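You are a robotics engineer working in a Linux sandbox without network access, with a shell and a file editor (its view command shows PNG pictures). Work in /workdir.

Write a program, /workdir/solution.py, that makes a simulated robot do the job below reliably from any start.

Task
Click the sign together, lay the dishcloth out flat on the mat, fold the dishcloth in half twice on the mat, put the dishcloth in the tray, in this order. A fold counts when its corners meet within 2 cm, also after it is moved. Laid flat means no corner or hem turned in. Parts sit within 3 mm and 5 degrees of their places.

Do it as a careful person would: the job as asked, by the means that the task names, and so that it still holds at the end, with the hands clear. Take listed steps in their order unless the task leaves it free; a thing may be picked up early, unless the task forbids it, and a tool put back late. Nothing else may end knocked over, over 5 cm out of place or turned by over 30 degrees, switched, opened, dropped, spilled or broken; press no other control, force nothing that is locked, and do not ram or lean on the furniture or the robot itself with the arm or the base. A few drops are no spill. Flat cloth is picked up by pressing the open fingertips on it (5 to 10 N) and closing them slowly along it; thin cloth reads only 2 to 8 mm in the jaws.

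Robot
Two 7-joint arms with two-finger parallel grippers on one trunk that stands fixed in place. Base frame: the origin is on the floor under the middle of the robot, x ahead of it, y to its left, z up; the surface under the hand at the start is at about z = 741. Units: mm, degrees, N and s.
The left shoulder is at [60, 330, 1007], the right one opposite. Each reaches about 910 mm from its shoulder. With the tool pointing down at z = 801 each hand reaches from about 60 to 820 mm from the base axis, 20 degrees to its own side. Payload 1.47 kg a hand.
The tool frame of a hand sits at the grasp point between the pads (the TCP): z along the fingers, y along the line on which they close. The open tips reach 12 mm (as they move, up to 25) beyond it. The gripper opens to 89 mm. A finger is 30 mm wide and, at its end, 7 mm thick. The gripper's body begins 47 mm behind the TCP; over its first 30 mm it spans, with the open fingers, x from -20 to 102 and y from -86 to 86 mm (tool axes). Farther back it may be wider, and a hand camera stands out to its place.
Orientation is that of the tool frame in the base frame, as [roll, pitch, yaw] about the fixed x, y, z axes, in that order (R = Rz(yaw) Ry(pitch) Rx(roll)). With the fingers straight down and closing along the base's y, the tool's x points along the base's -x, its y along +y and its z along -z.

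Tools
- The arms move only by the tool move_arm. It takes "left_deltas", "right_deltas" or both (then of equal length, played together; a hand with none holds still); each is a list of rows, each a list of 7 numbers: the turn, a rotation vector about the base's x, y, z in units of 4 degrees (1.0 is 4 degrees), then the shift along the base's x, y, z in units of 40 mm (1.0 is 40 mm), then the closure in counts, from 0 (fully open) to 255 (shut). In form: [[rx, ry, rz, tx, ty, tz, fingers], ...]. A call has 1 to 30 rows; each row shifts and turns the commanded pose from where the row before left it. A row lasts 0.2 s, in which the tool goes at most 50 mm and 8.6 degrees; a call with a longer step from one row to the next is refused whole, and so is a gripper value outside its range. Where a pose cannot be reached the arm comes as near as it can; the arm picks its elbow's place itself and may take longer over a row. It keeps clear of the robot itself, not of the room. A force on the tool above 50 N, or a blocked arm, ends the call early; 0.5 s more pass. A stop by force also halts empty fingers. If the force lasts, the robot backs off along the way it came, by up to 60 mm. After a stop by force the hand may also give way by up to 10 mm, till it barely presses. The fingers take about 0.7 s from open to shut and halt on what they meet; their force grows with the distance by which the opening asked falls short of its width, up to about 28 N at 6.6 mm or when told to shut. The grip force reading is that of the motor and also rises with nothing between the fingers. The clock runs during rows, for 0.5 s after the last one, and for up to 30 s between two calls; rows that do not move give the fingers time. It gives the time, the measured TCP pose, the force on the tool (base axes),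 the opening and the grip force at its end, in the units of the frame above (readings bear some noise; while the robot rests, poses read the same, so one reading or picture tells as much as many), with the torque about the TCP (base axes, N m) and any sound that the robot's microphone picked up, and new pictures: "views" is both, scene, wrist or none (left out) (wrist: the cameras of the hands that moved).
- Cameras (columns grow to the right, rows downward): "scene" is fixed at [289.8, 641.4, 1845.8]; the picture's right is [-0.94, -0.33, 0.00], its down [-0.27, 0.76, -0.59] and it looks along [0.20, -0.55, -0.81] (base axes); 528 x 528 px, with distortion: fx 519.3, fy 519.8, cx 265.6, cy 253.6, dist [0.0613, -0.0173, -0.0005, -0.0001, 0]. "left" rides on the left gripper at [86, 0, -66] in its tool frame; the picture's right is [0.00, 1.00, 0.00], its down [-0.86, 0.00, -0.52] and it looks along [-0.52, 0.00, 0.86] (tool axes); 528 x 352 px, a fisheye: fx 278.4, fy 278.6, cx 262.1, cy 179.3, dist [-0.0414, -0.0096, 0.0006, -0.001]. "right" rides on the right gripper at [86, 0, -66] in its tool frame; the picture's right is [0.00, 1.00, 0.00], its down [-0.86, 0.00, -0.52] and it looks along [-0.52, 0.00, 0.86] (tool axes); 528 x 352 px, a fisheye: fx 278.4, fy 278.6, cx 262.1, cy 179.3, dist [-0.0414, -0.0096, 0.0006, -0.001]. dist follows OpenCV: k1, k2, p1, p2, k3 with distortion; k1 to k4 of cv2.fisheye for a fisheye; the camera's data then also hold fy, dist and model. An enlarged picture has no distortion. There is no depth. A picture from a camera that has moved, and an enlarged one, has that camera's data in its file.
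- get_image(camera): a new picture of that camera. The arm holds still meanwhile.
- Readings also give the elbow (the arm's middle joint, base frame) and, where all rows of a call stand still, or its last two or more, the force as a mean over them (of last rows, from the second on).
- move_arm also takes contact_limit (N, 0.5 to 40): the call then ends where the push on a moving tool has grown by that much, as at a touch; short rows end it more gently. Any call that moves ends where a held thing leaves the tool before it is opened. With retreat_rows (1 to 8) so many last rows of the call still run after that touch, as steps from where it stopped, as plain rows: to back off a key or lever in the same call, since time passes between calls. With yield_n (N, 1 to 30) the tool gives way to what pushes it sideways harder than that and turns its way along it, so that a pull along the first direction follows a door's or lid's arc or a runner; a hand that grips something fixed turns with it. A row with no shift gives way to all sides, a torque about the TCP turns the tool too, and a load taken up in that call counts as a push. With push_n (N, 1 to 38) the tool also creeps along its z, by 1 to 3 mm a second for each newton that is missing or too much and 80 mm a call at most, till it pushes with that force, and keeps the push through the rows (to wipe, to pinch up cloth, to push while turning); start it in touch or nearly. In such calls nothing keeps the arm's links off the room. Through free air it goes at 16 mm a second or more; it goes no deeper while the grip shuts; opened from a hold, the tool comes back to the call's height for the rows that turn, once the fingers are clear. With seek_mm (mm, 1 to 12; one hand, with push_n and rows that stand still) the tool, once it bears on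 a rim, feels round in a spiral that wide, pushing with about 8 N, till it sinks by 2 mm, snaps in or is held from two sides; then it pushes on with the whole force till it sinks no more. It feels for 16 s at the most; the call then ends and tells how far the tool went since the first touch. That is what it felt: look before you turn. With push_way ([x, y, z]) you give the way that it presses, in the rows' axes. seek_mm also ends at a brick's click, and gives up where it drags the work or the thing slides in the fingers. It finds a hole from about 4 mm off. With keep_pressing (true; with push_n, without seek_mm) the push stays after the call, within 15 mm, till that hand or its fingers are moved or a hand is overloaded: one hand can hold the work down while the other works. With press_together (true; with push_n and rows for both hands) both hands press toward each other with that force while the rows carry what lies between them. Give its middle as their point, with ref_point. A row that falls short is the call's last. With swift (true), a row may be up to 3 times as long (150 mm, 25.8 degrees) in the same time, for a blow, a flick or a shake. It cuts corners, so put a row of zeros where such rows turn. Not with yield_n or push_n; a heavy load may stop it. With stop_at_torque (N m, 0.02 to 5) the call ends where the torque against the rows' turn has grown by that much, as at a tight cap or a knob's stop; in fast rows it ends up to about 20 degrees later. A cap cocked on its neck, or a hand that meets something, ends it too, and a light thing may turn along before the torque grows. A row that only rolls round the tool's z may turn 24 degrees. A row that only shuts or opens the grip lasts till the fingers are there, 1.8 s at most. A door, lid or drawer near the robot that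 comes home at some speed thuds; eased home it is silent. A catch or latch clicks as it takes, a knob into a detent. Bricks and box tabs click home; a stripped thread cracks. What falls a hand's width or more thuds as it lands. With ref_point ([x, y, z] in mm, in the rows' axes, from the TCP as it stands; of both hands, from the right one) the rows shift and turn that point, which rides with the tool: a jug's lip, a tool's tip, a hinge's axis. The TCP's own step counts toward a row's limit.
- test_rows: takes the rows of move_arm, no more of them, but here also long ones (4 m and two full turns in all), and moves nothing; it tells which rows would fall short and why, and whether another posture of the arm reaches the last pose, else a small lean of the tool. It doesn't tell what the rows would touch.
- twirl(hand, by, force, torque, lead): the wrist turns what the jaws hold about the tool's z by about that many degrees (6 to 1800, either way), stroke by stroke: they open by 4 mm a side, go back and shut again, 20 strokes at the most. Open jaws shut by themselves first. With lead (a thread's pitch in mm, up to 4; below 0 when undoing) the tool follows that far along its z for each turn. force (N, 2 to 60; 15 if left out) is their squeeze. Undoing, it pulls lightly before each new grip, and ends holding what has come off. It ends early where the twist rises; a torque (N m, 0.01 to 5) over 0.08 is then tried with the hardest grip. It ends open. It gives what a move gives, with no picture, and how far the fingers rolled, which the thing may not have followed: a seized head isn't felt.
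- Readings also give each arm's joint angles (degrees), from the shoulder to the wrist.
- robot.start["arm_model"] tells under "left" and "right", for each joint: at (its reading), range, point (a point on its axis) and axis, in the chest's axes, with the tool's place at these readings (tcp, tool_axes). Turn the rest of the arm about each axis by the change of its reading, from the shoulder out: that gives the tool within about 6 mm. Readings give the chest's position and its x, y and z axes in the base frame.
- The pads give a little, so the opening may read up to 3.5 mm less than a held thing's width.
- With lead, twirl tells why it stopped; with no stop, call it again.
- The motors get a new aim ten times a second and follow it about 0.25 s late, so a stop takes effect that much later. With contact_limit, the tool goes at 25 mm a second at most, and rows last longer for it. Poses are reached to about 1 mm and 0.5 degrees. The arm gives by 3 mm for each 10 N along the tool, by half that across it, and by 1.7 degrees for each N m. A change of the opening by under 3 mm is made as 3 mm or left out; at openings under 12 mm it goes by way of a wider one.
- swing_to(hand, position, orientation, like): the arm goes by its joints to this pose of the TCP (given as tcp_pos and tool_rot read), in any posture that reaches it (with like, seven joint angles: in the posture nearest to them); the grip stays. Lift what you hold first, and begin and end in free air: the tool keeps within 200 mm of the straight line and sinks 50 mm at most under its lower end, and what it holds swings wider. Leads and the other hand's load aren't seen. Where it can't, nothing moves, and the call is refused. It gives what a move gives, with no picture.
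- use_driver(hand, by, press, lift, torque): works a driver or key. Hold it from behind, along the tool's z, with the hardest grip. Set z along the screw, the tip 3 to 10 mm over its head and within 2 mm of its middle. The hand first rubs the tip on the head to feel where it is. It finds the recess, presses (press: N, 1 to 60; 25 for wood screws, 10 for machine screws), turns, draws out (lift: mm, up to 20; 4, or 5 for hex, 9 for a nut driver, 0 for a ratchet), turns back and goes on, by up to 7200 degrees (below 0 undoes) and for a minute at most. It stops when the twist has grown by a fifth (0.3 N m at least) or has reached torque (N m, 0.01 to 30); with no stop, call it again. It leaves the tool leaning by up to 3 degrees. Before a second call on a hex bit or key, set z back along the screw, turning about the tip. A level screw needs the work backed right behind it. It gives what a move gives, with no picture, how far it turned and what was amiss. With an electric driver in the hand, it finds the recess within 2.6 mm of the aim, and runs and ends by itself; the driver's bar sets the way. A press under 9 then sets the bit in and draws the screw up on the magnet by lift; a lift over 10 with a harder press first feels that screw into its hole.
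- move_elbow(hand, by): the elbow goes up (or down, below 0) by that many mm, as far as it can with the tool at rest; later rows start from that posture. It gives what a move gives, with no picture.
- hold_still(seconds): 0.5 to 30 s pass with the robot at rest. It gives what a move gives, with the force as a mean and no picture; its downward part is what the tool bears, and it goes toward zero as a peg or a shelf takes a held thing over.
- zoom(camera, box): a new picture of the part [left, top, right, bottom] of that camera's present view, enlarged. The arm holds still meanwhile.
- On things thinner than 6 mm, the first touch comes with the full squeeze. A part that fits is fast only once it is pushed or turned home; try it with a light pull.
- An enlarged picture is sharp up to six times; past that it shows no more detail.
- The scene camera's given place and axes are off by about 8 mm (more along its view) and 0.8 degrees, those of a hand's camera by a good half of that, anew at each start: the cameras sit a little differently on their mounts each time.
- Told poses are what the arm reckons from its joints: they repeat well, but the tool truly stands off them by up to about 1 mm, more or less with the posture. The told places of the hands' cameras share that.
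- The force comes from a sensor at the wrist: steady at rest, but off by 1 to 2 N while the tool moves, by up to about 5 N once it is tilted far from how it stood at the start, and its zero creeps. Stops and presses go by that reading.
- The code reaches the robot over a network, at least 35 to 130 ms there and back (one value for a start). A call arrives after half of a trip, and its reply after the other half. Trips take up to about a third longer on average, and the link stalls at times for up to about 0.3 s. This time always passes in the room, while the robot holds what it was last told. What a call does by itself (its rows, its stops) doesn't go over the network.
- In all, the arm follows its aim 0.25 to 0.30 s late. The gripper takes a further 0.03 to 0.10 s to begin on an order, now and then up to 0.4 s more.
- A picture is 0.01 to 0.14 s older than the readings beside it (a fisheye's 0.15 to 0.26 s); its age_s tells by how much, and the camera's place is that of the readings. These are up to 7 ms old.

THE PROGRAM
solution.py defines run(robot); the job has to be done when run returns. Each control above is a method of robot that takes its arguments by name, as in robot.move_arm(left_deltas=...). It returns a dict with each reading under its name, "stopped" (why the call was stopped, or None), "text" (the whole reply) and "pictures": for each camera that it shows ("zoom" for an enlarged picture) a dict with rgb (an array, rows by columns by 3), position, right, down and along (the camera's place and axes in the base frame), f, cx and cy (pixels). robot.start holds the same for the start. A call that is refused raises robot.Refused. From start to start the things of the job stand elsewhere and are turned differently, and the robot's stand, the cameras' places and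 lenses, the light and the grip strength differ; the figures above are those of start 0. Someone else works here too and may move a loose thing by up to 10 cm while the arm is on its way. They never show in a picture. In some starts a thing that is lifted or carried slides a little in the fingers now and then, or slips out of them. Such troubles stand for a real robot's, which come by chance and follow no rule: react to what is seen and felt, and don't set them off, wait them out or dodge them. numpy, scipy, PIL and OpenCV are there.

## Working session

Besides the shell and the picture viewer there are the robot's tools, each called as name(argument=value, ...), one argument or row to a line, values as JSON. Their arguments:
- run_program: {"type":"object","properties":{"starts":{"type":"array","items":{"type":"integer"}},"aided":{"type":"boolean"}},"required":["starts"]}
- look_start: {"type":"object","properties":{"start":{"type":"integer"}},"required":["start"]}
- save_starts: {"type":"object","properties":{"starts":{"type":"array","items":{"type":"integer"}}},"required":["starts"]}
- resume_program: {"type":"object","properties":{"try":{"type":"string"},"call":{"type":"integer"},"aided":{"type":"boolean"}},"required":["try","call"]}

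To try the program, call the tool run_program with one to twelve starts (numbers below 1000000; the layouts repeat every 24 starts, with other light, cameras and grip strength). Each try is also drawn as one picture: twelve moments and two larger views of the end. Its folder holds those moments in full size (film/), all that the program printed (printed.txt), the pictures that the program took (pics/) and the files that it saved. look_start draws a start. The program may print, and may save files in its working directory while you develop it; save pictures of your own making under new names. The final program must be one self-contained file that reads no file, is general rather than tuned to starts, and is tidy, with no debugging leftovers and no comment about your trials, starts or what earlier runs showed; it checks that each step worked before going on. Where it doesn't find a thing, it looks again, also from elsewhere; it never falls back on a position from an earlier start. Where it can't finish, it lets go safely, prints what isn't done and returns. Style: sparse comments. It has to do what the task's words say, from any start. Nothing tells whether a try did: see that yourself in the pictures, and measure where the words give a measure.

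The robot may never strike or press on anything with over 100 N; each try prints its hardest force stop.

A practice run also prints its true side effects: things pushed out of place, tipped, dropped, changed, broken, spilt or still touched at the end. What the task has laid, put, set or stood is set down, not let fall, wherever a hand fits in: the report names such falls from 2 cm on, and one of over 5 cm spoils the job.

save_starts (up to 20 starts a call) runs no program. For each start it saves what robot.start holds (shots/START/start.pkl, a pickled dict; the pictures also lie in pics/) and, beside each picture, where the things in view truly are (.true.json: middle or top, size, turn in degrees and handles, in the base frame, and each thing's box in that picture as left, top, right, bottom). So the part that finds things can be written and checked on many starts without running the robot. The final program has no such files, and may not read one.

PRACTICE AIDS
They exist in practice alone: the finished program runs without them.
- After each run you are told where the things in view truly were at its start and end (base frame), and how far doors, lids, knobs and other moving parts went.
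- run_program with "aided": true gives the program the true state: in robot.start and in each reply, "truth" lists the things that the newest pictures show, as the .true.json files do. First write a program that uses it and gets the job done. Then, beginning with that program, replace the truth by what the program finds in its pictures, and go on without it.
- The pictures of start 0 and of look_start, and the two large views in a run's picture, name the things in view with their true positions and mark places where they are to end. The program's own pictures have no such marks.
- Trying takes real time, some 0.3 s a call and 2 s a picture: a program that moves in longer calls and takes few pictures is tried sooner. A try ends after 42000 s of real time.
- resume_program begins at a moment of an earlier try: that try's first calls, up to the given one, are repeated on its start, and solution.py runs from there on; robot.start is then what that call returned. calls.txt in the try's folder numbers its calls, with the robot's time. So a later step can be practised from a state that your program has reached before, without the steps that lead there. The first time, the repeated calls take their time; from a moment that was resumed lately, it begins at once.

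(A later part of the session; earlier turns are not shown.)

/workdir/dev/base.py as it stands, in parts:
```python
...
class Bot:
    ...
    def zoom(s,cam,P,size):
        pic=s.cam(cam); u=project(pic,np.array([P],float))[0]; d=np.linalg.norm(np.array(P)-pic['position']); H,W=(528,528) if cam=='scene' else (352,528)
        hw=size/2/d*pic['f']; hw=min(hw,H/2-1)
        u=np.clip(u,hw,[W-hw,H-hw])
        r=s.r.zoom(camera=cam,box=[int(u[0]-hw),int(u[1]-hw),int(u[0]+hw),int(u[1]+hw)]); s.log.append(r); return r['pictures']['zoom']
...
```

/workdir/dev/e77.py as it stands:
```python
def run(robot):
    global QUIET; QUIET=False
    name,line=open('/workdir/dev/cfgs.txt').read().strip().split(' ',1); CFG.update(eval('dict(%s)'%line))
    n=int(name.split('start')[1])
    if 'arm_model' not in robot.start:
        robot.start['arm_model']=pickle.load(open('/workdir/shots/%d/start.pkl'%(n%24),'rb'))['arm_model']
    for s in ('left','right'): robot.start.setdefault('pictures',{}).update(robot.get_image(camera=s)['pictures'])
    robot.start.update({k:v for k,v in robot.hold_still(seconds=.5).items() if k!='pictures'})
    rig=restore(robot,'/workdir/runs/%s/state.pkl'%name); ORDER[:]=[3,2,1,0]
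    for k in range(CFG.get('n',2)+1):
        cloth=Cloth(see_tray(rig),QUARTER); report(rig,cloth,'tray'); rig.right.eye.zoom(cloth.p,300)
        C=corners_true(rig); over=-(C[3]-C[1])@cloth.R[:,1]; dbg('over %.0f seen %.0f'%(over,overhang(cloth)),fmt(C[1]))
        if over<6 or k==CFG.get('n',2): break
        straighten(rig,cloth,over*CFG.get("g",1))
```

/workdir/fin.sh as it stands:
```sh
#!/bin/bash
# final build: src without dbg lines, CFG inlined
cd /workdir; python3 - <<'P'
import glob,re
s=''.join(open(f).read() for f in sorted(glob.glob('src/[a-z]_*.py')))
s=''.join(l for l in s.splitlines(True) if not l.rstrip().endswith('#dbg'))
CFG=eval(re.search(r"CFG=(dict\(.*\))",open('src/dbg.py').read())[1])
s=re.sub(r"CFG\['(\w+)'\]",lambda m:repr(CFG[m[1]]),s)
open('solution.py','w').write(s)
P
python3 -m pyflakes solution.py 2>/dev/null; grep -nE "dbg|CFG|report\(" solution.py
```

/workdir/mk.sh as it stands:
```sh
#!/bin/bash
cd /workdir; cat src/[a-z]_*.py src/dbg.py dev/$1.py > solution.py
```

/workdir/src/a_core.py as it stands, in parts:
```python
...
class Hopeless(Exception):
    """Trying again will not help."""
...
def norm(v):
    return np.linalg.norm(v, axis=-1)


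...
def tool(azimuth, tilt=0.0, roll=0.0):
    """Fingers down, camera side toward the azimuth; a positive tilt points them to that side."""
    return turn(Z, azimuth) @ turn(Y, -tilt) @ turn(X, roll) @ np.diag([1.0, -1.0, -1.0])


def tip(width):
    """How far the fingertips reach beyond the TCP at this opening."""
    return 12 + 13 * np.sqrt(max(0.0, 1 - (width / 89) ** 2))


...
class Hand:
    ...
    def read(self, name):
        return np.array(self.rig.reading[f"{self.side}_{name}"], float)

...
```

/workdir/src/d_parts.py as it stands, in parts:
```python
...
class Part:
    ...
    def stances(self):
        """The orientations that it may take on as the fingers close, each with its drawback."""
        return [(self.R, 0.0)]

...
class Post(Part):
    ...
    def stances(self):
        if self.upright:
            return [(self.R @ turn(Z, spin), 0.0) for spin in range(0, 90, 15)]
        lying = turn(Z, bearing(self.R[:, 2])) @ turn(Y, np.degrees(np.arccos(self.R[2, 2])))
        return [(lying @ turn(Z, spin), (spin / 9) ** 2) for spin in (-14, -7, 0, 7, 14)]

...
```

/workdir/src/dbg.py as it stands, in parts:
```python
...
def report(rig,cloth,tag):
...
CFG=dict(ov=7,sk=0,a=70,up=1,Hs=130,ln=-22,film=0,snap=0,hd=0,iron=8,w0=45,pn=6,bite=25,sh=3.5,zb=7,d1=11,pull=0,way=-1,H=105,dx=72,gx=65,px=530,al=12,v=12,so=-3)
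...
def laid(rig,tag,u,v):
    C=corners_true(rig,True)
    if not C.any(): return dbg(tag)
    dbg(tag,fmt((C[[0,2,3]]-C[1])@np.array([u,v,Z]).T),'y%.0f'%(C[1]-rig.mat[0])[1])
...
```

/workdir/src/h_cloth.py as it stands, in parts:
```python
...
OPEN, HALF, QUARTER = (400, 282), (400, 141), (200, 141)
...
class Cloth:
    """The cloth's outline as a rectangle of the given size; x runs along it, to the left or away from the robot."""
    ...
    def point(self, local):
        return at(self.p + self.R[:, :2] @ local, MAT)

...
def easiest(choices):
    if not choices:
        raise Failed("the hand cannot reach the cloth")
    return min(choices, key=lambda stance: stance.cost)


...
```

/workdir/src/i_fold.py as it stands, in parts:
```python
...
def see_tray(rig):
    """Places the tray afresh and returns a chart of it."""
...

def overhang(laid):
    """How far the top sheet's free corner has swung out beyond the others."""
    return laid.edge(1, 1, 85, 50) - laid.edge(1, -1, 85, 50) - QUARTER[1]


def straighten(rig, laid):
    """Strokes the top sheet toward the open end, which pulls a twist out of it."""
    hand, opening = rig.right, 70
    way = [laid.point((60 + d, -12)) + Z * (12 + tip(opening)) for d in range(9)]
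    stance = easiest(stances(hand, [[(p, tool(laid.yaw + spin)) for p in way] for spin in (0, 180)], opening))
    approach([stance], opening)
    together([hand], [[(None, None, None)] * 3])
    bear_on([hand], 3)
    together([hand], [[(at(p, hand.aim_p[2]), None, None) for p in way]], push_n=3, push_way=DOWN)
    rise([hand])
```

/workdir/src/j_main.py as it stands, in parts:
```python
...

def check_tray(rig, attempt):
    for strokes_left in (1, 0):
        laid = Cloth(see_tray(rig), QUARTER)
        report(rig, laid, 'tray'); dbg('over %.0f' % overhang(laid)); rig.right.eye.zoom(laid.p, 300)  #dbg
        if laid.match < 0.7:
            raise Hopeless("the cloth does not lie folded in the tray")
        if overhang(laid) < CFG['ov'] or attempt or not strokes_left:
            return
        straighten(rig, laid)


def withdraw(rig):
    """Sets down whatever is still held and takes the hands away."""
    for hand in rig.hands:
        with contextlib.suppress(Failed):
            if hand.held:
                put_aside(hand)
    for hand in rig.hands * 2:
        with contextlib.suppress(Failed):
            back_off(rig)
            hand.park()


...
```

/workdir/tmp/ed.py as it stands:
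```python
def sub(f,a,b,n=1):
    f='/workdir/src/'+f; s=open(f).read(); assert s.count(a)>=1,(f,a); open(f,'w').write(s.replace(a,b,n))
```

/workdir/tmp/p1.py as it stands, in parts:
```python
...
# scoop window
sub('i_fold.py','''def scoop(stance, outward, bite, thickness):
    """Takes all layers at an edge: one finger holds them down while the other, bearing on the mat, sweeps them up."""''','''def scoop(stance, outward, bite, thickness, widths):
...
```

View /workdir/tmp/a.png

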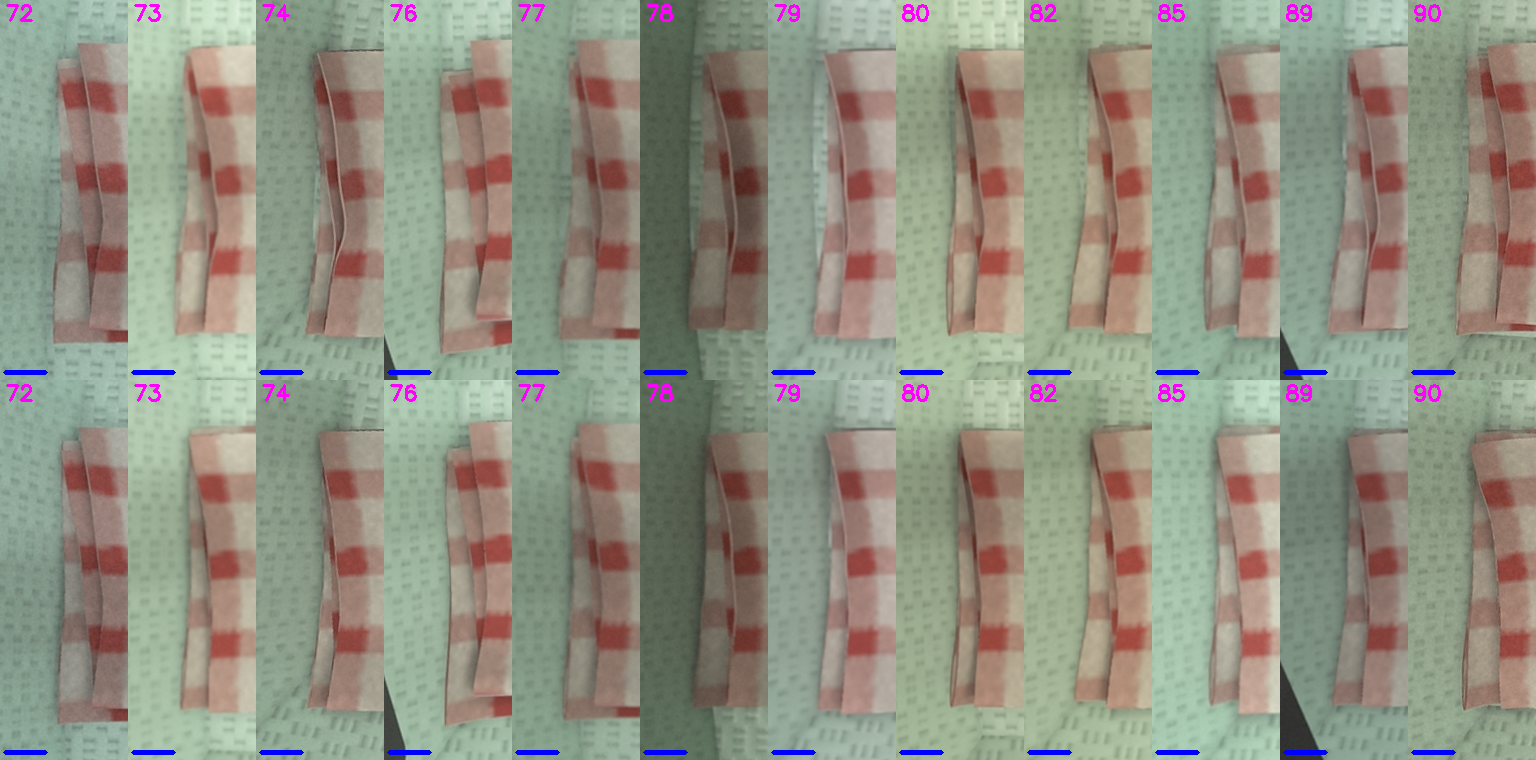

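```bash
cd /workdir; tail -2 runs/176_start76/calls.txt | cut -c1-200; tail -1 runs/176_start72/calls.txt | cut -c1-100; cd tmp; python3 - <<'P'
from ed import sub
sub('i_fold.py',"    stance = easiest(stances(hand, [[(p, tool(laid.yaw + spin))","    if 'mv' in CFG: way = [laid.point(np.add(CFG.get('at', (60, -12)), np.multiply(CFG['mv'], t))) + Z * (12 + tip(opening)) for t in np.linspace(0, 1, 9)]  #dbg\n    stance = easiest(stances(hand, [[(p, tool(laid.yaw + spin))")
P
cd ..; sed -i 's/straighten(rig,cloth,over\*CFG.get("g",1))/straighten(rig,cloth)/' dev/e77.py; echo '176_start76 n=2' > dev/cfgs.txt; ./mk.sh e77
```

```text
187 340.0 s get_image
188 340.1 s zoom
171 305.4 s zoom
```

resume_program(
  try="176_start76",
  call=188,
  aided=true,
)

```text
start 76: the program ran to its end; ended at 396 s after 42 calls; force stops 0; side effects: none; picture: runs/177_start76/film.png
truly, at the start (base frame, mm): card frame middle [619.0, -209.0, 769.0], turned 18.0 degrees; offer card middle [644.0, 78.0, 778.0], turned -92.0 degrees; header clip middle [706.0, 148.0, 755.0], turned 96.0 degrees; sign post middle [659.0, -328.0, 749.0], turned 115.0 degrees; sign post middle [742.0, -320.0, 749.0], turned -153.0 degrees; dishcloth middle [402.0, 270.0, 739.0], its own corners [[249.0, 472.0, 741.0], [223.0, 204.0, 671.0], [547.0, 77.0, 742.0], [631.0, 345.0, 741.0]], 100% lying open; mat top [440.0, -150.0, 741.0], turned -90.0 degrees; show tray top [490.0, -585.0, 744.0], turned -92.0 degrees
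truly, at the end (base frame, mm): card frame middle [619.0, -209.0, 769.0], turned 18.0 degrees; offer card middle [644.0, 78.0, 778.0], turned -92.0 degrees; header clip middle [706.0, 148.0, 755.0], turned 96.0 degrees; sign post middle [659.0, -328.0, 749.0], turned 115.0 degrees; sign post middle [742.0, -320.0, 749.0], turned -153.0 degrees; dishcloth middle [417.0, -563.0, 750.0], its own corners [[493.0, -475.0, 752.0], [479.0, -469.0, 755.0], [481.0, -467.0, 754.0], [482.0, -469.0, 750.0]], 27% lying open; mat top [440.0, -150.0, 741.0], turned -90.0 degrees; show tray top [488.0, -576.0, 744.0], turned -93.0 degrees; tray middle [488.0, -576.0, 772.0], turned -93.0 degrees
#5 tray m0.97 a1.03 yaw 90 [[-1,-2,-4],[2,-2,1],[-13,-11,-1]] SPREAD 18
#6 over 13 seen 13 [482,-477,754]
#21 tray m0.98 a1.03 yaw 90 [[-2,-2,-3],[2,-2,1],[-12,-8,-2]] SPREAD 16
#22 over 12 seen 11 [481,-473,755]
#38 tray m0.98 a1.02 yaw 88 [[-1,-2,-4],[2,-2,1],[-12,-7,-2]] SPREAD 16
#39 over 12 seen 10 [481,-467,754]
```

```bash
cd /workdir/tmp; python3 - <<'P'
from ed import sub
s=open('/workdir/src/i_fold.py').read()
i=s.index('def overhang('); j=s.index('def straighten(')
s=s[:i]+s[j:]
s=''.join(l for l in s.splitlines(True) if "'mv' in CFG" not in l)
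s=s.replace('"""Strokes the top sheet toward the open end, which pulls a twist out of it."""','"""Strokes the top sheet toward the open end, which pulls out any twist that it got on the way."""')
open('/workdir/src/i_fold.py','w').write(s)
s=open('/workdir/src/j_main.py').read()
i=s.index('def check_tray('); j=s.index('def withdraw(')
s=s[:i]+'''def cloth_in_tray(rig):
    laid = Cloth(see_tray(rig), QUARTER)
    report(rig, laid, 'tray'); rig.right.eye.zoom(laid.p, 300)  #dbg
    if laid.match < 0.7:
        raise Hopeless("the cloth does not lie folded in the tray")
    return laid


def check_tray(rig, attempt):
    if not attempt:
        straighten(rig, cloth_in_tray(rig))
    cloth_in_tray(rig)


'''+s[j:]
open('/workdir/src/j_main.py','w').write(s)
sub('dbg.py',"ov=7,","")
P
cd ..; python3 tmp/c5.py 154 155 156 157 158 159 160 162 164 166 167 168 176 | python3 -c "
import sys,re
for l in sys.stdin:
    m=re.search(r' sc (\d+)/(\d+)',l)
    if m and (int(m[2])>=8 or len(re.findall(r'\d+/\d+',l))>2): print(l.strip()[:330])
"
```

```text
94 H80,Hs80 sh - [2.3,2.3] [-1,-5][13,-2] r p0 sc 10/9 6/4 9/4 O [27,1,18] drag 4 Q [[17,15,-1],[21,19,10]] 34 > [[0,-5,-2],[17,15,0],[20,18,8]] 31 T [[3,-4,-2],[2,20,0],[1,15,9]] 24 ov [[3,-4,-2],[2,20,0],[1,15,9]] 24 m-0.13
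170 - sh - [2.5,2.5] [0,-3][5,-5] r p59 sc 8/8 6/3 O [12,-16,20] drag 12 Q [[10,-2,1],[13,-4,12]] 18 > [[1,-3,-2],[8,-2,1],[1,-6,8]] 11 T [[-1,-4,-7],[9,-2,0],[-4,-7,-1]] 14 ov [[-1,-4,-7],[9,-2,0],[-4,-7,-1]] 14 m0.90
179 - sh - [2.3,2.3] [0,-2][4,29] l p0 sc 7/3 8/4 6/4 O [-7,-41,5] drag 26 Q [[-5,16,5],[-3,-21,3]] 38 > [[0,-2,-2],[-4,17,0],[-3,-20,4]] 37 T [[-2,-7,-5],[-9,7,17],[-19,2,7]] 27 ov [[-2,-7,-5],[-9,7,17],[-19,2,7]] 27 m0.90
76 - sh - [2.3,2.3] [-5,-5][5,-10] r p0 sc 8/7 2/2 4/3 O [-2,0,13] drag 0 Q [[-7,0,1],[-3,1,10]] 12 > [[-5,-4,-1],[-7,1,1],[-19,-15,7]] 25 T [[-3,-6,-1],[-12,2,5],[-42,-29,-1]] 51 ov [[-3,-6,-1],[-12,2,5],[-42,-29,-1]] 51 m0.94
204 - sh - [2.3,3.1] [1,-5][3,-6] r p11 sc 10/10 4/3 O [5,-11,19] drag 23 Q [[-2,0,14],[-5,-4,15]] 18 > [[1,-4,-2],[0,2,8],[-6,-3,7]] 12 T [[-3,-4,-9],[12,0,7],[1,-5,6]] 22 ov [[-3,-4,-9],[12,0,7],[1,-5,6]] 22 m0.89
76 d18 sh - [2.3,2.3] [-1,-1][5,-5] r p3 sc 9/9 8/8 O [10,10,14] drag 0 Q [[0,16,0],[8,13,4]] 18 > [[-1,-1,-1],[1,16,0],[1,9,3]] 17 T [[-2,-5,-1],[-10,8,9],[-42,-22,0]] 48 ov [[-2,-5,-1],[-10,8,9],[-42,-22,0]] 48 m0.96
82 d111 sh - [2.4,2.4] [-1,-6][4,-7] r p0 sc 10/10 10/8 O [7,-1,18] drag 10 Q [[-5,9,1],[-5,10,5]] 17 > [[-1,-5,-1],[-5,10,1],[-11,4,5]] 15 T [[-4,-8,-10],[-14,5,9],[-41,-14,-7]] 44 ov [[-4,-8,-10],[-14,5,9],[-41,-14,-7]] 44 m0.94
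76 a47,sk6,d19 sh [9,16] [4.3,2.3] [1,-3][5,-5] r p5 sc 6/4 4/3 4/3 O [20,-8,7] drag 2 Q [[3,1,1],[18,7,4]] 21 > [[1,-3,-2],[4,0,1],[6,-2,4]] 8 T [[-1,-7,-5],[2,-1,2],[-4,-6,4]] 10 ov [[-1,-7,-5],[2,-1,2],[-4,-6,4]] 10 m0.90
94 a47,sk12,d18 sh [4,11] [2.3,2.3] [1,-5][5,-7] r p1 sc 7/4 7/2 4/4 O [24,-8,5] drag 0 Q [[8,6,1],[22,13,4]] 27 > [[2,-4,-2],[8,6,1],[-2,-8,2]] 18 T [[-1,-4,-7],[5,3,4],[-6,-6,-5]] 17 ov [[-1,-4,-7],[5,3,4],[-6,-6,-5]] 17 m0.87
76 a47,dx72,d110 sh [7,16] [2.3,2.3] [1,-1][5,-5] r p4 sc 7/4 2/2 6/3 O [9,-14,9] drag 4 Q [[-3,3,1],[17,13,1]] 22 > [[1,-1,-2],[-2,3,1],[-5,-6,3]] 10 T [[0,-3,-2],[0,-3,2],[-21,-23,2]] 31 ov [[0,-3,-2],[0,-3,2],[-21,-23,2]] 31 m0.96
77 a47,dx72,d110 sh [5,12] [3.7,3.1] [-1,-5][4,-7] r p0 sc 4/4 3/2 6/3 O [15,-9,6] drag 2 Q [[2,0,2],[13,4,3]] 18 > [[-1,-5,-1],[2,-1,2],[-4,-11,4]] 12 T [[-2,-5,-4],[4,0,2],[-17,-19,-1]] 29 ov [[-2,-5,-4],[4,0,2],[-17,-19,-1]] 29 m0.92
79 a47,dx72,d110 sh [5,14] [2.4,2.4] [0,-3][6,-5] r p28 sc 8/4 7/2 7/3 O [26,11,5] drag 0 Q [[13,17,-2],[23,15,1]] 29 > [[1,-3,-2],[13,16,-2],[13,8,2]] 23 T [[-3,-8,-1],[8,10,0],[8,12,4]] 23 ov [[-3,-8,-1],[8,10,0],[8,12,4]] 23 m0.90
89 a70,dx72,d19 sh [8,16] [2.5,2.5] [0,-3][4,-6] l p1 sc 11/10 2/2 2/2 9/6 O [8,14,13] drag 21 Q [[-1,21,-2],[7,24,6]] 29 > [[0,-4,-1],[0,23,-2],[-14,6,4]] 27 T [[-2,-7,-7],[1,15,29],[-50,-31,-4]] 76 ov [[-2,-7,-7],[1,15,29],[-50,-31,-4]] 76 m0.94
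```

```bash
cd /workdir; ./fin.sh; python3 -c "import ast;ast.parse(open('solution.py').read())"; diff tmp/final_165.py solution.py; wc solution.py; cp solution.py tmp/final_178.py; rm -rf tmp/src_178; cp -r src tmp/src_178; df -h . | tail -1
```

```text
2395c2395
<     overrun = 8 * (hand.width < 4.55)  # a thin pleat unrolls farther than a thick one
---
>     overrun = 0 if 4.55 < hand.width < 8.5 else 8  # a thin pleat or a bunched end unrolls farther
2450c2450
<     way = polyline([(0, 30), (max(5, rim - 130), 35), (max(10, rim - 50), 105), (rim + 130, 105), (length + 62, 24)], 12)
---
>     way = polyline([(0, 30), (max(5, rim - 130), 35), (max(10, rim - 50), 105), (rim + 130, 105), (length + 72 + 3, 40), (length + 72, 24)], 12)
2477a2478,2489
> def straighten(rig, laid):
>     """Strokes the top sheet toward the open end, which pulls out any twist that it got on the way."""
>     hand, opening = rig.right, 70
>     way = [laid.point((60 + d, -12)) + Z * (12 + tip(opening)) for d in range(9)]
>     stance = easiest(stances(hand, [[(p, tool(laid.yaw + spin)) for p in way] for spin in (0, 180)], opening))
>     approach([stance], opening)
>     together([hand], [[(None, None, None)] * 3])
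>     bear_on([hand], 3)
>     together([hand], [[(at(p, hand.aim_p[2]), None, None) for p in way]], push_n=3, push_way=DOWN)
>     rise([hand])
> 
> 
2519c2531
< def check_tray(rig, attempt):
---
> def cloth_in_tray(rig):
2522a2535,2541
>     return laid
> 
> 
> def check_tray(rig, attempt):
>     if not attempt:
>         straighten(rig, cloth_in_tray(rig))
>     cloth_in_tray(rig)
  2579  16494 125104 solution.py
/dev/vda        252G  5.9G   76G   8% /
```

run_program(
  starts=[229,230,231,232,233,234,235,236,237,238,239,240],
)

```text
start 229: the program ran to its end; ended at 929 s after 568 calls; force stops 0; side effects: none; picture: runs/178_start229/film.png
truly, at the start (base frame, mm): card frame middle [709.0, -202.0, 768.0], turned -128.0 degrees; offer card middle [615.0, 223.0, 778.0], turned -64.0 degrees; header clip middle [547.0, 405.0, 755.0], turned 57.0 degrees; sign post middle [599.0, -66.0, 775.0], turned -109.0 degrees; sign post middle [591.0, -142.0, 749.0], turned -141.0 degrees; dishcloth middle [373.0, 349.0, 742.0], its own corners [[222.0, 549.0, 741.0], [165.0, 282.0, 697.0], [521.0, 160.0, 742.0], [585.0, 426.0, 751.0]], 100% lying open; mat top [390.0, -50.0, 741.0], turned -90.0 degrees; show tray top [501.0, -437.0, 744.0], turned -84.0 degrees; card block middle [613.0, 223.0, 750.0], turned -64.0 degrees; sign foot middle [615.0, 50.0, 752.0], turned -90.0 degrees; tray middle [501.0, -437.0, 771.0], turned -84.0 degrees; leaflet middle [774.0, 87.0, 873.0], turned -91.0 degrees
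truly, at the end (base frame, mm): card frame middle [614.0, 48.0, 842.0], turned -91.0 degrees; offer card middle [614.0, 49.0, 860.0], turned -90.0 degrees; header clip middle [615.0, 49.0, 895.0], turned -90.0 degrees; sign post middle [614.0, 17.0, 790.0], turned -93.0 degrees; sign post middle [614.0, 81.0, 790.0], turned 150.0 degrees; dishcloth middle [432.0, -437.0, 750.0], its own corners [[487.0, -340.0, 759.0], [474.0, -332.0, 756.0], [478.0, -331.0, 754.0], [481.0, -333.0, 748.0]], 27% lying open; mat top [390.0, -50.0, 741.0], turned -90.0 degrees; show tray top [501.0, -437.0, 744.0], turned -84.0 degrees; tray middle [501.0, -437.0, 771.0], turned -84.0 degrees
Done.

start 230: the program ran to its end; ended at 996 s after 625 calls; force stops 0; side effects: none; picture: runs/178_start230/film.png
truly, at the start (base frame, mm): card frame middle [751.0, -263.0, 768.0], turned -141.0 degrees; offer card middle [763.0, 161.0, 778.0], turned -71.0 degrees; header clip middle [779.0, 326.0, 755.0], turned -79.0 degrees; sign post middle [690.0, 205.0, 749.0], turned -34.0 degrees; sign post middle [721.0, -60.0, 749.0], turned 54.0 degrees; dishcloth middle [510.0, 308.0, 739.0], its own corners [[378.0, 523.0, 741.0], [322.0, 264.0, 675.0], [637.0, 106.0, 742.0], [742.0, 358.0, 741.0]], 100% lying open; mat top [540.0, -50.0, 741.0], turned -90.0 degrees; show tray top [629.0, -493.0, 744.0], turned -84.0 degrees; tray middle [629.0, -493.0, 771.0], turned -84.0 degrees; card block middle [761.0, 160.0, 750.0], turned -71.0 degrees; sign foot middle [765.0, 50.0, 752.0], turned -90.0 degrees
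truly, at the end (base frame, mm): card frame middle [764.0, 50.0, 842.0], turned 91.0 degrees; offer card middle [764.0, 51.0, 860.0], turned -89.0 degrees; header clip middle [763.0, 50.0, 895.0], turned -89.0 degrees; sign post middle [765.0, 18.0, 790.0], turned 162.0 degrees; sign post middle [764.0, 82.0, 790.0], turned -139.0 degrees; dishcloth middle [559.0, -492.0, 750.0], its own corners [[606.0, -389.0, 755.0], [609.0, -389.0, 752.0], [616.0, -388.0, 750.0], [616.0, -392.0, 745.0]], 27% lying open; mat top [540.0, -50.0, 741.0], turned -90.0 degrees; show tray top [629.0, -493.0, 744.0], turned -84.0 degrees; tray middle [629.0, -493.0, 772.0], turned -84.0 degrees
Done.

start 231: the program ran to its end; ended at 851 s after 534 calls; force stops 0; side effects: none; picture: runs/178_start231/film.png
truly, at the start (base frame, mm): card frame middle [660.0, -177.0, 768.0], turned -77.0 degrees; offer card middle [705.0, 235.0, 778.0], turned -63.0 degrees; header clip middle [572.0, 276.0, 756.0], turned 87.0 degrees; sign post middle [616.0, 240.0, 749.0], turned 106.0 degrees; sign post middle [681.0, -8.0, 749.0], turned -111.0 degrees; dishcloth middle [481.0, 402.0, 741.0], its own corners [[234.0, 454.0, 741.0], [347.0, 196.0, 742.0], [717.0, 353.0, 741.0], [604.0, 610.0, 741.0]], 100% lying open; mat top [440.0, 0.0, 741.0], turned -90.0 degrees; show tray top [496.0, -449.0, 744.0], turned -103.0 degrees; tray middle [496.0, -449.0, 771.0], turned -103.0 degrees
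truly, at the end (base frame, mm): card frame middle [664.0, 100.0, 842.0], turned -90.0 degrees; offer card middle [665.0, 101.0, 860.0], turned -90.0 degrees; header clip middle [665.0, 100.0, 895.0], turned 90.0 degrees; sign post middle [665.0, 68.0, 790.0], turned 177.0 degrees; sign post middle [665.0, 132.0, 790.0], turned 156.0 degrees; dishcloth middle [427.0, -427.0, 750.0], its own corners [[502.0, -338.0, 756.0], [499.0, -338.0, 754.0], [498.0, -339.0, 752.0], [500.0, -342.0, 748.0]], 26% lying open; mat top [440.0, 0.0, 741.0], turned -90.0 degrees; show tray top [496.0, -449.0, 744.0], turned -103.0 degrees; tray middle [496.0, -449.0, 772.0], turned -103.0 degrees
Trying again: the clip has been moved.
Done.

start 232: the program ran to its end; ended at 1019 s after 648 calls; force stops 0; side effects: none; picture: runs/178_start232/film.png
truly, at the start (base frame, mm): card frame middle [685.0, -271.0, 768.0], turned 109.0 degrees; offer card middle [735.0, 154.0, 778.0], turned -93.0 degrees; header clip middle [654.0, 177.0, 755.0], turned -109.0 degrees; sign post middle [696.0, -180.0, 749.0], turned 25.0 degrees; sign post middle [771.0, -290.0, 749.0], turned -121.0 degrees; dishcloth middle [474.0, 249.0, 742.0], its own corners [[279.0, 408.0, 740.0], [264.0, 128.0, 729.0], [661.0, 114.0, 754.0], [680.0, 375.0, 741.0]], 100% lying open; mat top [490.0, -100.0, 741.0], turned -90.0 degrees; show tray top [609.0, -524.0, 744.0], turned -99.0 degrees; card block middle [734.0, 154.0, 750.0], turned -93.0 degrees; tray middle [609.0, -524.0, 771.0], turned -99.0 degrees; sign foot middle [715.0, 0.0, 752.0], turned -90.0 degrees
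truly, at the end (base frame, mm): card frame middle [715.0, 0.0, 842.0], turned -90.0 degrees; offer card middle [715.0, -1.0, 860.0], turned -90.0 degrees; header clip middle [716.0, 0.0, 895.0], turned -90.0 degrees; sign post middle [715.0, -32.0, 790.0], turned -161.0 degrees; sign post middle [715.0, 32.0, 790.0], turned -76.0 degrees; dishcloth middle [544.0, -504.0, 750.0], its own corners [[607.0, -410.0, 755.0], [603.0, -410.0, 754.0], [609.0, -411.0, 753.0], [614.0, -415.0, 747.0]], 26% lying open; mat top [490.0, -100.0, 741.0], turned -90.0 degrees; show tray top [609.0, -520.0, 744.0], turned -99.0 degrees; tray middle [609.0, -520.0, 772.0], turned -99.0 degrees
Trying again: the post has been moved.
Done.

start 233: the program ran to its end; ended at 849 s after 539 calls; force stops 0; side effects: none; picture: runs/178_start233/film.png
truly, at the start (base frame, mm): card frame middle [640.0, -146.0, 769.0], turned -168.0 degrees; offer card middle [687.0, 216.0, 778.0], turned -70.0 degrees; header clip middle [717.0, 326.0, 755.0], turned -90.0 degrees; sign post middle [650.0, -49.0, 749.0], turned 162.0 degrees; sign post middle [723.0, -103.0, 749.0], turned -98.0 degrees; dishcloth middle [384.0, 328.0, 736.0], its own corners [[231.0, 485.0, 689.0], [228.0, 206.0, 674.0], [569.0, 178.0, 742.0], [584.0, 459.0, 741.0]], 92% lying open; mat top [440.0, 0.0, 741.0], turned -90.0 degrees; show tray top [495.0, -425.0, 744.0], turned -99.0 degrees; card block middle [686.0, 215.0, 750.0], turned -70.0 degrees; tray middle [495.0, -425.0, 771.0], turned -99.0 degrees; sign foot middle [665.0, 100.0, 752.0], turned -90.0 degrees
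truly, at the end (base frame, mm): card frame middle [665.0, 100.0, 842.0], turned -90.0 degrees; offer card middle [665.0, 101.0, 860.0], turned -90.0 degrees; header clip middle [665.0, 101.0, 895.0], turned -91.0 degrees; sign post middle [665.0, 132.0, 790.0], turned -99.0 degrees; sign post middle [664.0, 68.0, 790.0], turned -148.0 degrees; dishcloth middle [426.0, -408.0, 750.0], its own corners [[501.0, -322.0, 756.0], [498.0, -320.0, 751.0], [500.0, -319.0, 749.0], [500.0, -321.0, 745.0]], 27% lying open; mat top [440.0, 0.0, 741.0], turned -90.0 degrees; show tray top [495.0, -425.0, 744.0], turned -99.0 degrees; tray middle [495.0, -425.0, 772.0], turned -99.0 degrees
Trying again: the right arm was stopped: stopped (right hand): the held thing left the tool; the commanded pose is now the measured one.
Trying again: the post slipped out of the fingers.
Done.

start 234: the program ran to its end; ended at 885 s after 520 calls; force stops 0; side effects: none; picture: runs/178_start234/film.png
truly, at the start (base frame, mm): card frame middle [701.0, 25.0, 768.0], turned 112.0 degrees; offer card middle [765.0, 292.0, 778.0], turned -102.0 degrees; header clip middle [727.0, 407.0, 755.0], turned -135.0 degrees; sign post middle [688.0, 313.0, 749.0], turned -3.0 degrees; sign post middle [674.0, -82.0, 750.0], turned 31.0 degrees; dishcloth middle [455.0, 448.0, 739.0], its own corners [[269.0, 574.0, 696.0], [268.0, 294.0, 726.0], [664.0, 328.0, 741.0], [637.0, 608.0, 741.0]], 100% lying open; mat top [490.0, 50.0, 741.0], turned -90.0 degrees; show tray top [561.0, -386.0, 744.0], turned -88.0 degrees; tray middle [561.0, -386.0, 771.0], turned -88.0 degrees; sign foot middle [715.0, 150.0, 752.0], turned -90.0 degrees
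truly, at the end (base frame, mm): card frame middle [714.0, 151.0, 842.0], turned 90.0 degrees; offer card middle [714.0, 151.0, 860.0], turned 90.0 degrees; header clip middle [713.0, 152.0, 895.0], turned 90.0 degrees; sign post middle [715.0, 118.0, 790.0], turned -49.0 degrees; sign post middle [715.0, 182.0, 790.0], turned 166.0 degrees; dishcloth middle [516.0, -383.0, 751.0], its own corners [[570.0, -285.0, 758.0], [569.0, -283.0, 749.0], [572.0, -281.0, 747.0], [574.0, -283.0, 745.0]], 26% lying open; mat top [490.0, 50.0, 741.0], turned -90.0 degrees; show tray top [561.0, -386.0, 744.0], turned -88.0 degrees; tray middle [561.0, -386.0, 771.0], turned -88.0 degrees
Done.

start 235: the program ran to its end; ended at 882 s after 563 calls; force stops 0; side effects: none; picture: runs/178_start235/film.png
truly, at the start (base frame, mm): card frame middle [669.0, -75.0, 768.0], turned -85.0 degrees; offer card middle [709.0, 313.0, 778.0], turned -87.0 degrees; header clip middle [718.0, 443.0, 755.0], turned -23.0 degrees; sign post middle [704.0, 47.0, 749.0], turned 46.0 degrees; sign post middle [780.0, -97.0, 749.0], turned -25.0 degrees; dishcloth middle [473.0, 459.0, 740.0], its own corners [[259.0, 562.0, 708.0], [298.0, 286.0, 741.0], [694.0, 361.0, 741.0], [638.0, 637.0, 741.0]], 100% lying open; mat top [490.0, 50.0, 741.0], turned -90.0 degrees; show tray top [551.0, -321.0, 744.0], turned -99.0 degrees; tray middle [551.0, -321.0, 771.0], turned -99.0 degrees; card block middle [707.0, 313.0, 750.0], turned -87.0 degrees
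truly, at the end (base frame, mm): card frame middle [715.0, 150.0, 842.0], turned -90.0 degrees; offer card middle [714.0, 151.0, 860.0], turned -90.0 degrees; header clip middle [713.0, 151.0, 895.0], turned -90.0 degrees; sign post middle [715.0, 182.0, 790.0], turned -178.0 degrees; sign post middle [715.0, 118.0, 790.0], turned -71.0 degrees; dishcloth middle [481.0, -304.0, 751.0], its own corners [[549.0, -212.0, 753.0], [545.0, -213.0, 751.0], [551.0, -214.0, 750.0], [553.0, -217.0, 745.0]], 26% lying open; mat top [490.0, 50.0, 741.0], turned -90.0 degrees; show tray top [551.0, -321.0, 744.0], turned -99.0 degrees; tray middle [551.0, -321.0, 772.0], turned -99.0 degrees
Trying again: the post has been moved.
Done.

start 236: the program ran to its end; ended at 1091 s after 663 calls; force stops 0; side effects: none; picture: runs/178_start236/film.png
truly, at the start (base frame, mm): card frame middle [681.0, -186.0, 768.0], turned -6.0 degrees; offer card middle [641.0, 204.0, 778.0], turned -94.0 degrees; header clip middle [622.0, 384.0, 755.0], turned 91.0 degrees; sign post middle [790.0, -135.0, 749.0], turned 11.0 degrees; sign post middle [662.0, -80.0, 749.0], turned 113.0 degrees; dishcloth middle [410.0, 331.0, 740.0], its own corners [[216.0, 466.0, 708.0], [216.0, 185.0, 727.0], [615.0, 202.0, 741.0], [599.0, 483.0, 741.0]], 100% lying open; mat top [440.0, -50.0, 741.0], turned -90.0 degrees; show tray top [522.0, -482.0, 744.0], turned -93.0 degrees; card block middle [639.0, 204.0, 750.0], turned -94.0 degrees; sign foot middle [665.0, 50.0, 752.0], turned -90.0 degrees
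truly, at the end (base frame, mm): card frame middle [666.0, 49.0, 842.0], turned 91.0 degrees; offer card middle [666.0, 50.0, 860.0], turned -89.0 degrees; header clip middle [665.0, 51.0, 895.0], turned -89.0 degrees; sign post middle [665.0, 81.0, 790.0], turned 120.0 degrees; sign post middle [666.0, 17.0, 790.0], turned -47.0 degrees; dishcloth middle [450.0, -471.0, 750.0], its own corners [[517.0, -379.0, 756.0], [514.0, -376.0, 752.0], [517.0, -375.0, 750.0], [518.0, -378.0, 746.0]], 26% lying open; mat top [440.0, -50.0, 741.0], turned -90.0 degrees; show tray top [522.0, -482.0, 744.0], turned -93.0 degrees; tray middle [522.0, -482.0, 772.0], turned -93.0 degrees
Trying again: the post has been moved.
Done.

start 237: the program ran to its end; ended at 841 s after 517 calls; force stops 0; side effects: none; picture: runs/178_start237/film.png
truly, at the start (base frame, mm): card frame middle [787.0, -276.0, 768.0], turned 92.0 degrees; offer card middle [685.0, 183.0, 778.0], turned -116.0 degrees; header clip middle [790.0, 311.0, 755.0], turned -82.0 degrees; sign post middle [626.0, -139.0, 749.0], turned 47.0 degrees; sign post middle [629.0, -279.0, 749.0], turned -42.0 degrees; dishcloth middle [414.0, 388.0, 740.0], its own corners [[208.0, 456.0, 683.0], [266.0, 192.0, 741.0], [646.0, 324.0, 741.0], [550.0, 588.0, 741.0]], 100% lying open; mat top [440.0, -50.0, 741.0], turned -90.0 degrees; show tray top [554.0, -489.0, 744.0], turned -91.0 degrees; sign foot middle [665.0, 50.0, 752.0], turned -90.0 degrees; tray middle [554.0, -489.0, 771.0], turned -91.0 degrees
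truly, at the end (base frame, mm): card frame middle [665.0, 50.0, 842.0], turned 90.0 degrees; offer card middle [665.0, 50.0, 860.0], turned 90.0 degrees; header clip middle [664.0, 50.0, 895.0], turned -90.0 degrees; sign post middle [665.0, 82.0, 790.0], turned -139.0 degrees; sign post middle [665.0, 18.0, 790.0], turned -119.0 degrees; dishcloth middle [481.0, -483.0, 749.0], its own corners [[542.0, -388.0, 757.0], [537.0, -385.0, 752.0], [540.0, -382.0, 751.0], [543.0, -385.0, 745.0]], 27% lying open; mat top [440.0, -50.0, 741.0], turned -90.0 degrees; show tray top [554.0, -489.0, 744.0], turned -91.0 degrees; tray middle [554.0, -489.0, 772.0], turned -91.0 degrees
Done.

start 238: the program ran to its end; ended at 875 s after 540 calls; force stops 0; side effects: none; picture: runs/178_start238/film.png
truly, at the start (base frame, mm): card frame middle [702.0, -204.0, 768.0], turned -170.0 degrees; offer card middle [639.0, 301.0, 778.0], turned -62.0 degrees; header clip middle [679.0, 409.0, 755.0], turned 107.0 degrees; sign post middle [761.0, -99.0, 749.0], turned -139.0 degrees; sign post middle [645.0, -81.0, 749.0], turned -127.0 degrees; dishcloth middle [405.0, 338.0, 739.0], its own corners [[227.0, 515.0, 731.0], [223.0, 237.0, 686.0], [576.0, 168.0, 742.0], [620.0, 446.0, 741.0]], 100% lying open; mat top [440.0, 0.0, 741.0], turned -90.0 degrees; show tray top [540.0, -423.0, 744.0], turned -98.0 degrees; tray middle [540.0, -423.0, 771.0], turned -98.0 degrees; sign foot middle [665.0, 100.0, 752.0], turned -90.0 degrees; card block middle [637.0, 301.0, 750.0], turned -62.0 degrees
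truly, at the end (base frame, mm): card frame middle [664.0, 99.0, 842.0], turned -90.0 degrees; offer card middle [664.0, 100.0, 860.0], turned -90.0 degrees; header clip middle [665.0, 100.0, 895.0], turned 91.0 degrees; sign post middle [665.0, 68.0, 790.0], turned -145.0 degrees; sign post middle [664.0, 132.0, 790.0], turned -148.0 degrees; dishcloth middle [473.0, -407.0, 750.0], its own corners [[537.0, -313.0, 759.0], [532.0, -312.0, 756.0], [540.0, -313.0, 754.0], [542.0, -317.0, 747.0]], 26% lying open; mat top [440.0, 0.0, 741.0], turned -90.0 degrees; show tray top [540.0, -422.0, 744.0], turned -98.0 degrees; tray middle [540.0, -422.0, 772.0], turned -98.0 degrees
Trying again: the foot has been moved.
Done.

start 239: the program ran to its end; ended at 999 s after 616 calls; force stops 0; side effects: none; picture: runs/178_start239/film.png
truly, at the start (base frame, mm): card frame middle [769.0, -265.0, 768.0], turned -172.0 degrees; offer card middle [757.0, 193.0, 778.0], turned -61.0 degrees; header clip middle [639.0, 404.0, 755.0], turned -21.0 degrees; sign post middle [698.0, -104.0, 749.0], turned 169.0 degrees; sign post middle [768.0, 85.0, 749.0], turned 62.0 degrees; dishcloth middle [460.0, 263.0, 740.0], its own corners [[267.0, 393.0, 703.0], [269.0, 112.0, 731.0], [666.0, 141.0, 741.0], [634.0, 399.0, 772.0]], 100% lying open; mat top [490.0, -50.0, 741.0], turned -90.0 degrees; show tray top [537.0, -486.0, 744.0], turned -103.0 degrees; tray middle [537.0, -486.0, 771.0], turned -103.0 degrees
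truly, at the end (base frame, mm): card frame middle [715.0, 50.0, 842.0], turned -90.0 degrees; offer card middle [715.0, 50.0, 860.0], turned -90.0 degrees; header clip middle [713.0, 51.0, 895.0], turned -90.0 degrees; sign post middle [715.0, 18.0, 790.0], turned 154.0 degrees; sign post middle [715.0, 82.0, 790.0], turned -176.0 degrees; dishcloth middle [471.0, -464.0, 750.0], its own corners [[544.0, -376.0, 757.0], [540.0, -375.0, 755.0], [546.0, -377.0, 754.0], [549.0, -381.0, 748.0]], 27% lying open; mat top [490.0, -50.0, 741.0], turned -90.0 degrees; show tray top [537.0, -486.0, 744.0], turned -103.0 degrees; tray middle [537.0, -486.0, 772.0], turned -103.0 degrees
Trying again: the post has been moved.
Done.

start 240: the program ran to its end; ended at 955 s after 590 calls; force stops 0; side effects: none; picture: runs/178_start240/film.png
truly, at the start (base frame, mm): card frame middle [678.0, -317.0, 769.0], turned -164.0 degrees; offer card middle [693.0, 149.0, 778.0], turned -87.0 degrees; header clip middle [689.0, 272.0, 755.0], turned 82.0 degrees; sign post middle [685.0, -209.0, 749.0], turned 176.0 degrees; sign post middle [670.0, -111.0, 749.0], turned 98.0 degrees; dishcloth middle [458.0, 253.0, 739.0], its own corners [[316.0, 462.0, 741.0], [273.0, 199.0, 674.0], [592.0, 52.0, 742.0], [691.0, 315.0, 741.0]], 100% lying open; mat top [490.0, -100.0, 741.0], turned -90.0 degrees; show tray top [545.0, -543.0, 744.0], turned -80.0 degrees; tray middle [545.0, -543.0, 771.0], turned -80.0 degrees
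truly, at the end (base frame, mm): card frame middle [715.0, 0.0, 842.0], turned -90.0 degrees; offer card middle [715.0, 1.0, 860.0], turned -90.0 degrees; header clip middle [714.0, 1.0, 895.0], turned 90.0 degrees; sign post middle [715.0, 32.0, 790.0], turned -150.0 degrees; sign post middle [715.0, -32.0, 790.0], turned -151.0 degrees; dishcloth middle [565.0, -531.0, 750.0], its own corners [[611.0, -428.0, 760.0], [603.0, -425.0, 756.0], [608.0, -423.0, 755.0], [609.0, -426.0, 749.0]], 27% lying open; mat top [490.0, -100.0, 741.0], turned -90.0 degrees; show tray top [545.0, -542.0, 744.0], turned -80.0 degrees; tray middle [545.0, -542.0, 772.0], turned -80.0 degrees
Done.
```

```bash
cd /workdir; ls runs/178_start229 runs/178_start229/pics | tail -32 | tr '\n' ' '; cat tmp/fv.py; cat tmp/rect.py; python3 - <<'P'
import numpy as np
for C in ([[487,-340,759],[474,-332,756],[478,-331,754],[481,-333,748]],[[606,-389,755],[609,-389,752],[616,-388,750],[616,-392,745]],[[502,-338,756],[499,-338,754],[498,-339,752],[500,-342,748]],[[607,-410,755],[603,-410,754],[609,-411,753],[614,-415,747]],[[501,-322,756],[498,-320,751],[500,-319,749],[500,-321,745]],[[570,-285,758],[569,-283,749],[572,-281,747],[574,-283,745]],[[549,-212,753],[545,-213,751],[551,-214,750],[553,-217,745]],[[517,-379,756],[514,-376,752],[517,-375,750],[518,-378,746]],[[542,-388,757],[537,-385,752],[540,-382,751],[543,-385,745]],[[537,-313,759],[532,-312,756],[540,-313,754],[542,-317,747]],[[544,-376,757],[540,-375,755],[546,-377,754],[549,-381,748]],[[611,-428,760],[603,-425,756],[608,-423,755],[609,-426,749]]):
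    C=np.array(C); print(round(max(np.linalg.norm(a-b) for a in C for b in C)),end=' ')
P
cd tmp; rm -f a.png; python3 rect.py 178; ls -la a.png
```

```text
492_right.json 492_right.png 496_right.json 496_right.png 499_right.json 499_right.png 521_left.json 521_left.png 526_right.json 526_right.png 537_right.json 537_right.png 546_right.json 546_right.png 549_right.json 549_right.png 553_left.json 553_left.png 558_right.json 558_right.png 579_left.json 579_left.png 586_right.json 586_right.png 603_right.json 603_right.png 607_right.json 607_right.png 618_right.json 618_right.png 621_right.json 621_right.png import sys,glob,cv2,numpy as np
run,idx,out=sys.argv[1],[int(i) for i in sys.argv[2].split(',')],sys.argv[3]
ims=[]
for d in sorted(glob.glob('/workdir/runs/%s_start*'%run)):
    fs=sorted(f for f in glob.glob(d+'/pics/*.png') if 'zoom' not in f and 'scene' not in f)
    for i in idx:
        im=cv2.imread(fs[i])[:300,64:464]; im=np.uint8(255*(im/255)**.8).copy()
        cv2.putText(im,d.split('start')[-1]+' '+fs[i].split('/')[-1][:-4],(5,18),0,.55,(255,0,255),2); ims.append(im)
while len(ims)%4: ims.append(ims[0]*0)
cv2.imwrite(out,np.vstack([np.hstack(ims[i:i+4]) for i in range(0,len(ims),4)]))
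from lib import *
import sys
run=sys.argv[1]; ims=[]
for d in sorted(glob.glob('/workdir/runs/%s_start*'%run)):
    fs=sorted(glob.glob(d+'/pics/*right.png'))[-2:]
    best=None
    for f in fs:
        v=picview(f,np.zeros(6)); c=shades(v); m=largest(cv2.morphologyEx(np.uint8(c[...,0]>0.3),cv2.MORPH_CLOSE,np.ones((25,25)))&(np.abs(np.indices(v.size).T[...,0]-264)<130)&(np.indices(v.size).T[...,1]<250))
        px=np.argwhere(m)[:,::-1].mean(0); s=norm(px-v.middle)
        if best is None or s<best[0]: best=s,v,v.onto(np.argwhere(m)[:,::-1],752)
    _,v,P=best; c=P.mean(0); S=2.5
    xs,ys=np.meshgrid(c[0]+100-np.arange(200*S)/S,c[1]+135-np.arange(100*S)/S,indexing='ij')
    im=cv2.remap(v.rgb,np.float32(v.project(np.dstack([xs,ys,xs*0+755]))),None,cv2.INTER_CUBIC).clip(0,255).astype(np.uint8).copy()
    cv2.line(im,(10,485),(10+int(20*S),485),(0,0,255),3); cv2.putText(im,d[-3:],(5,20),0,.7,(255,0,255),2); ims.append(im)
save('a.png',ims,6,1500)
16 14 9 14 11 14 11 10 12 14 13 11 -rw-r--r-- 1 agent agent 1558228 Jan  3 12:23 a.png
```

View /workdir/tmp/a.png

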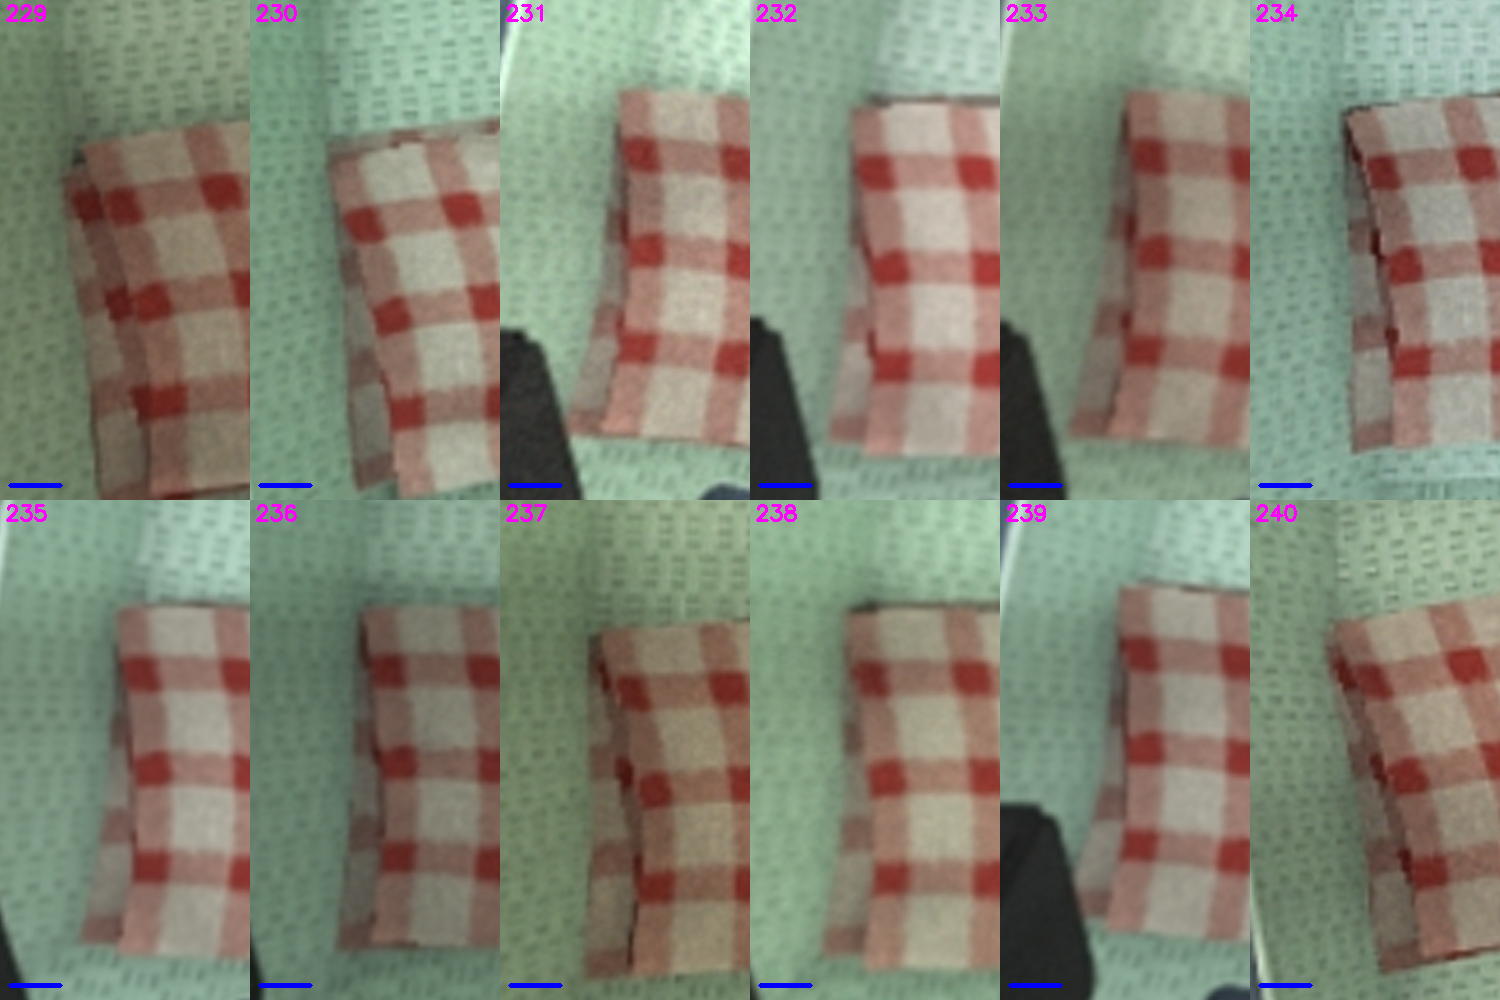

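```bash
cd /workdir; python3 tmp/fv.py 178 -17 tmp/b.png; python3 tmp/fv.py 178 -5 tmp/c.png
```

```text
(no output)
```

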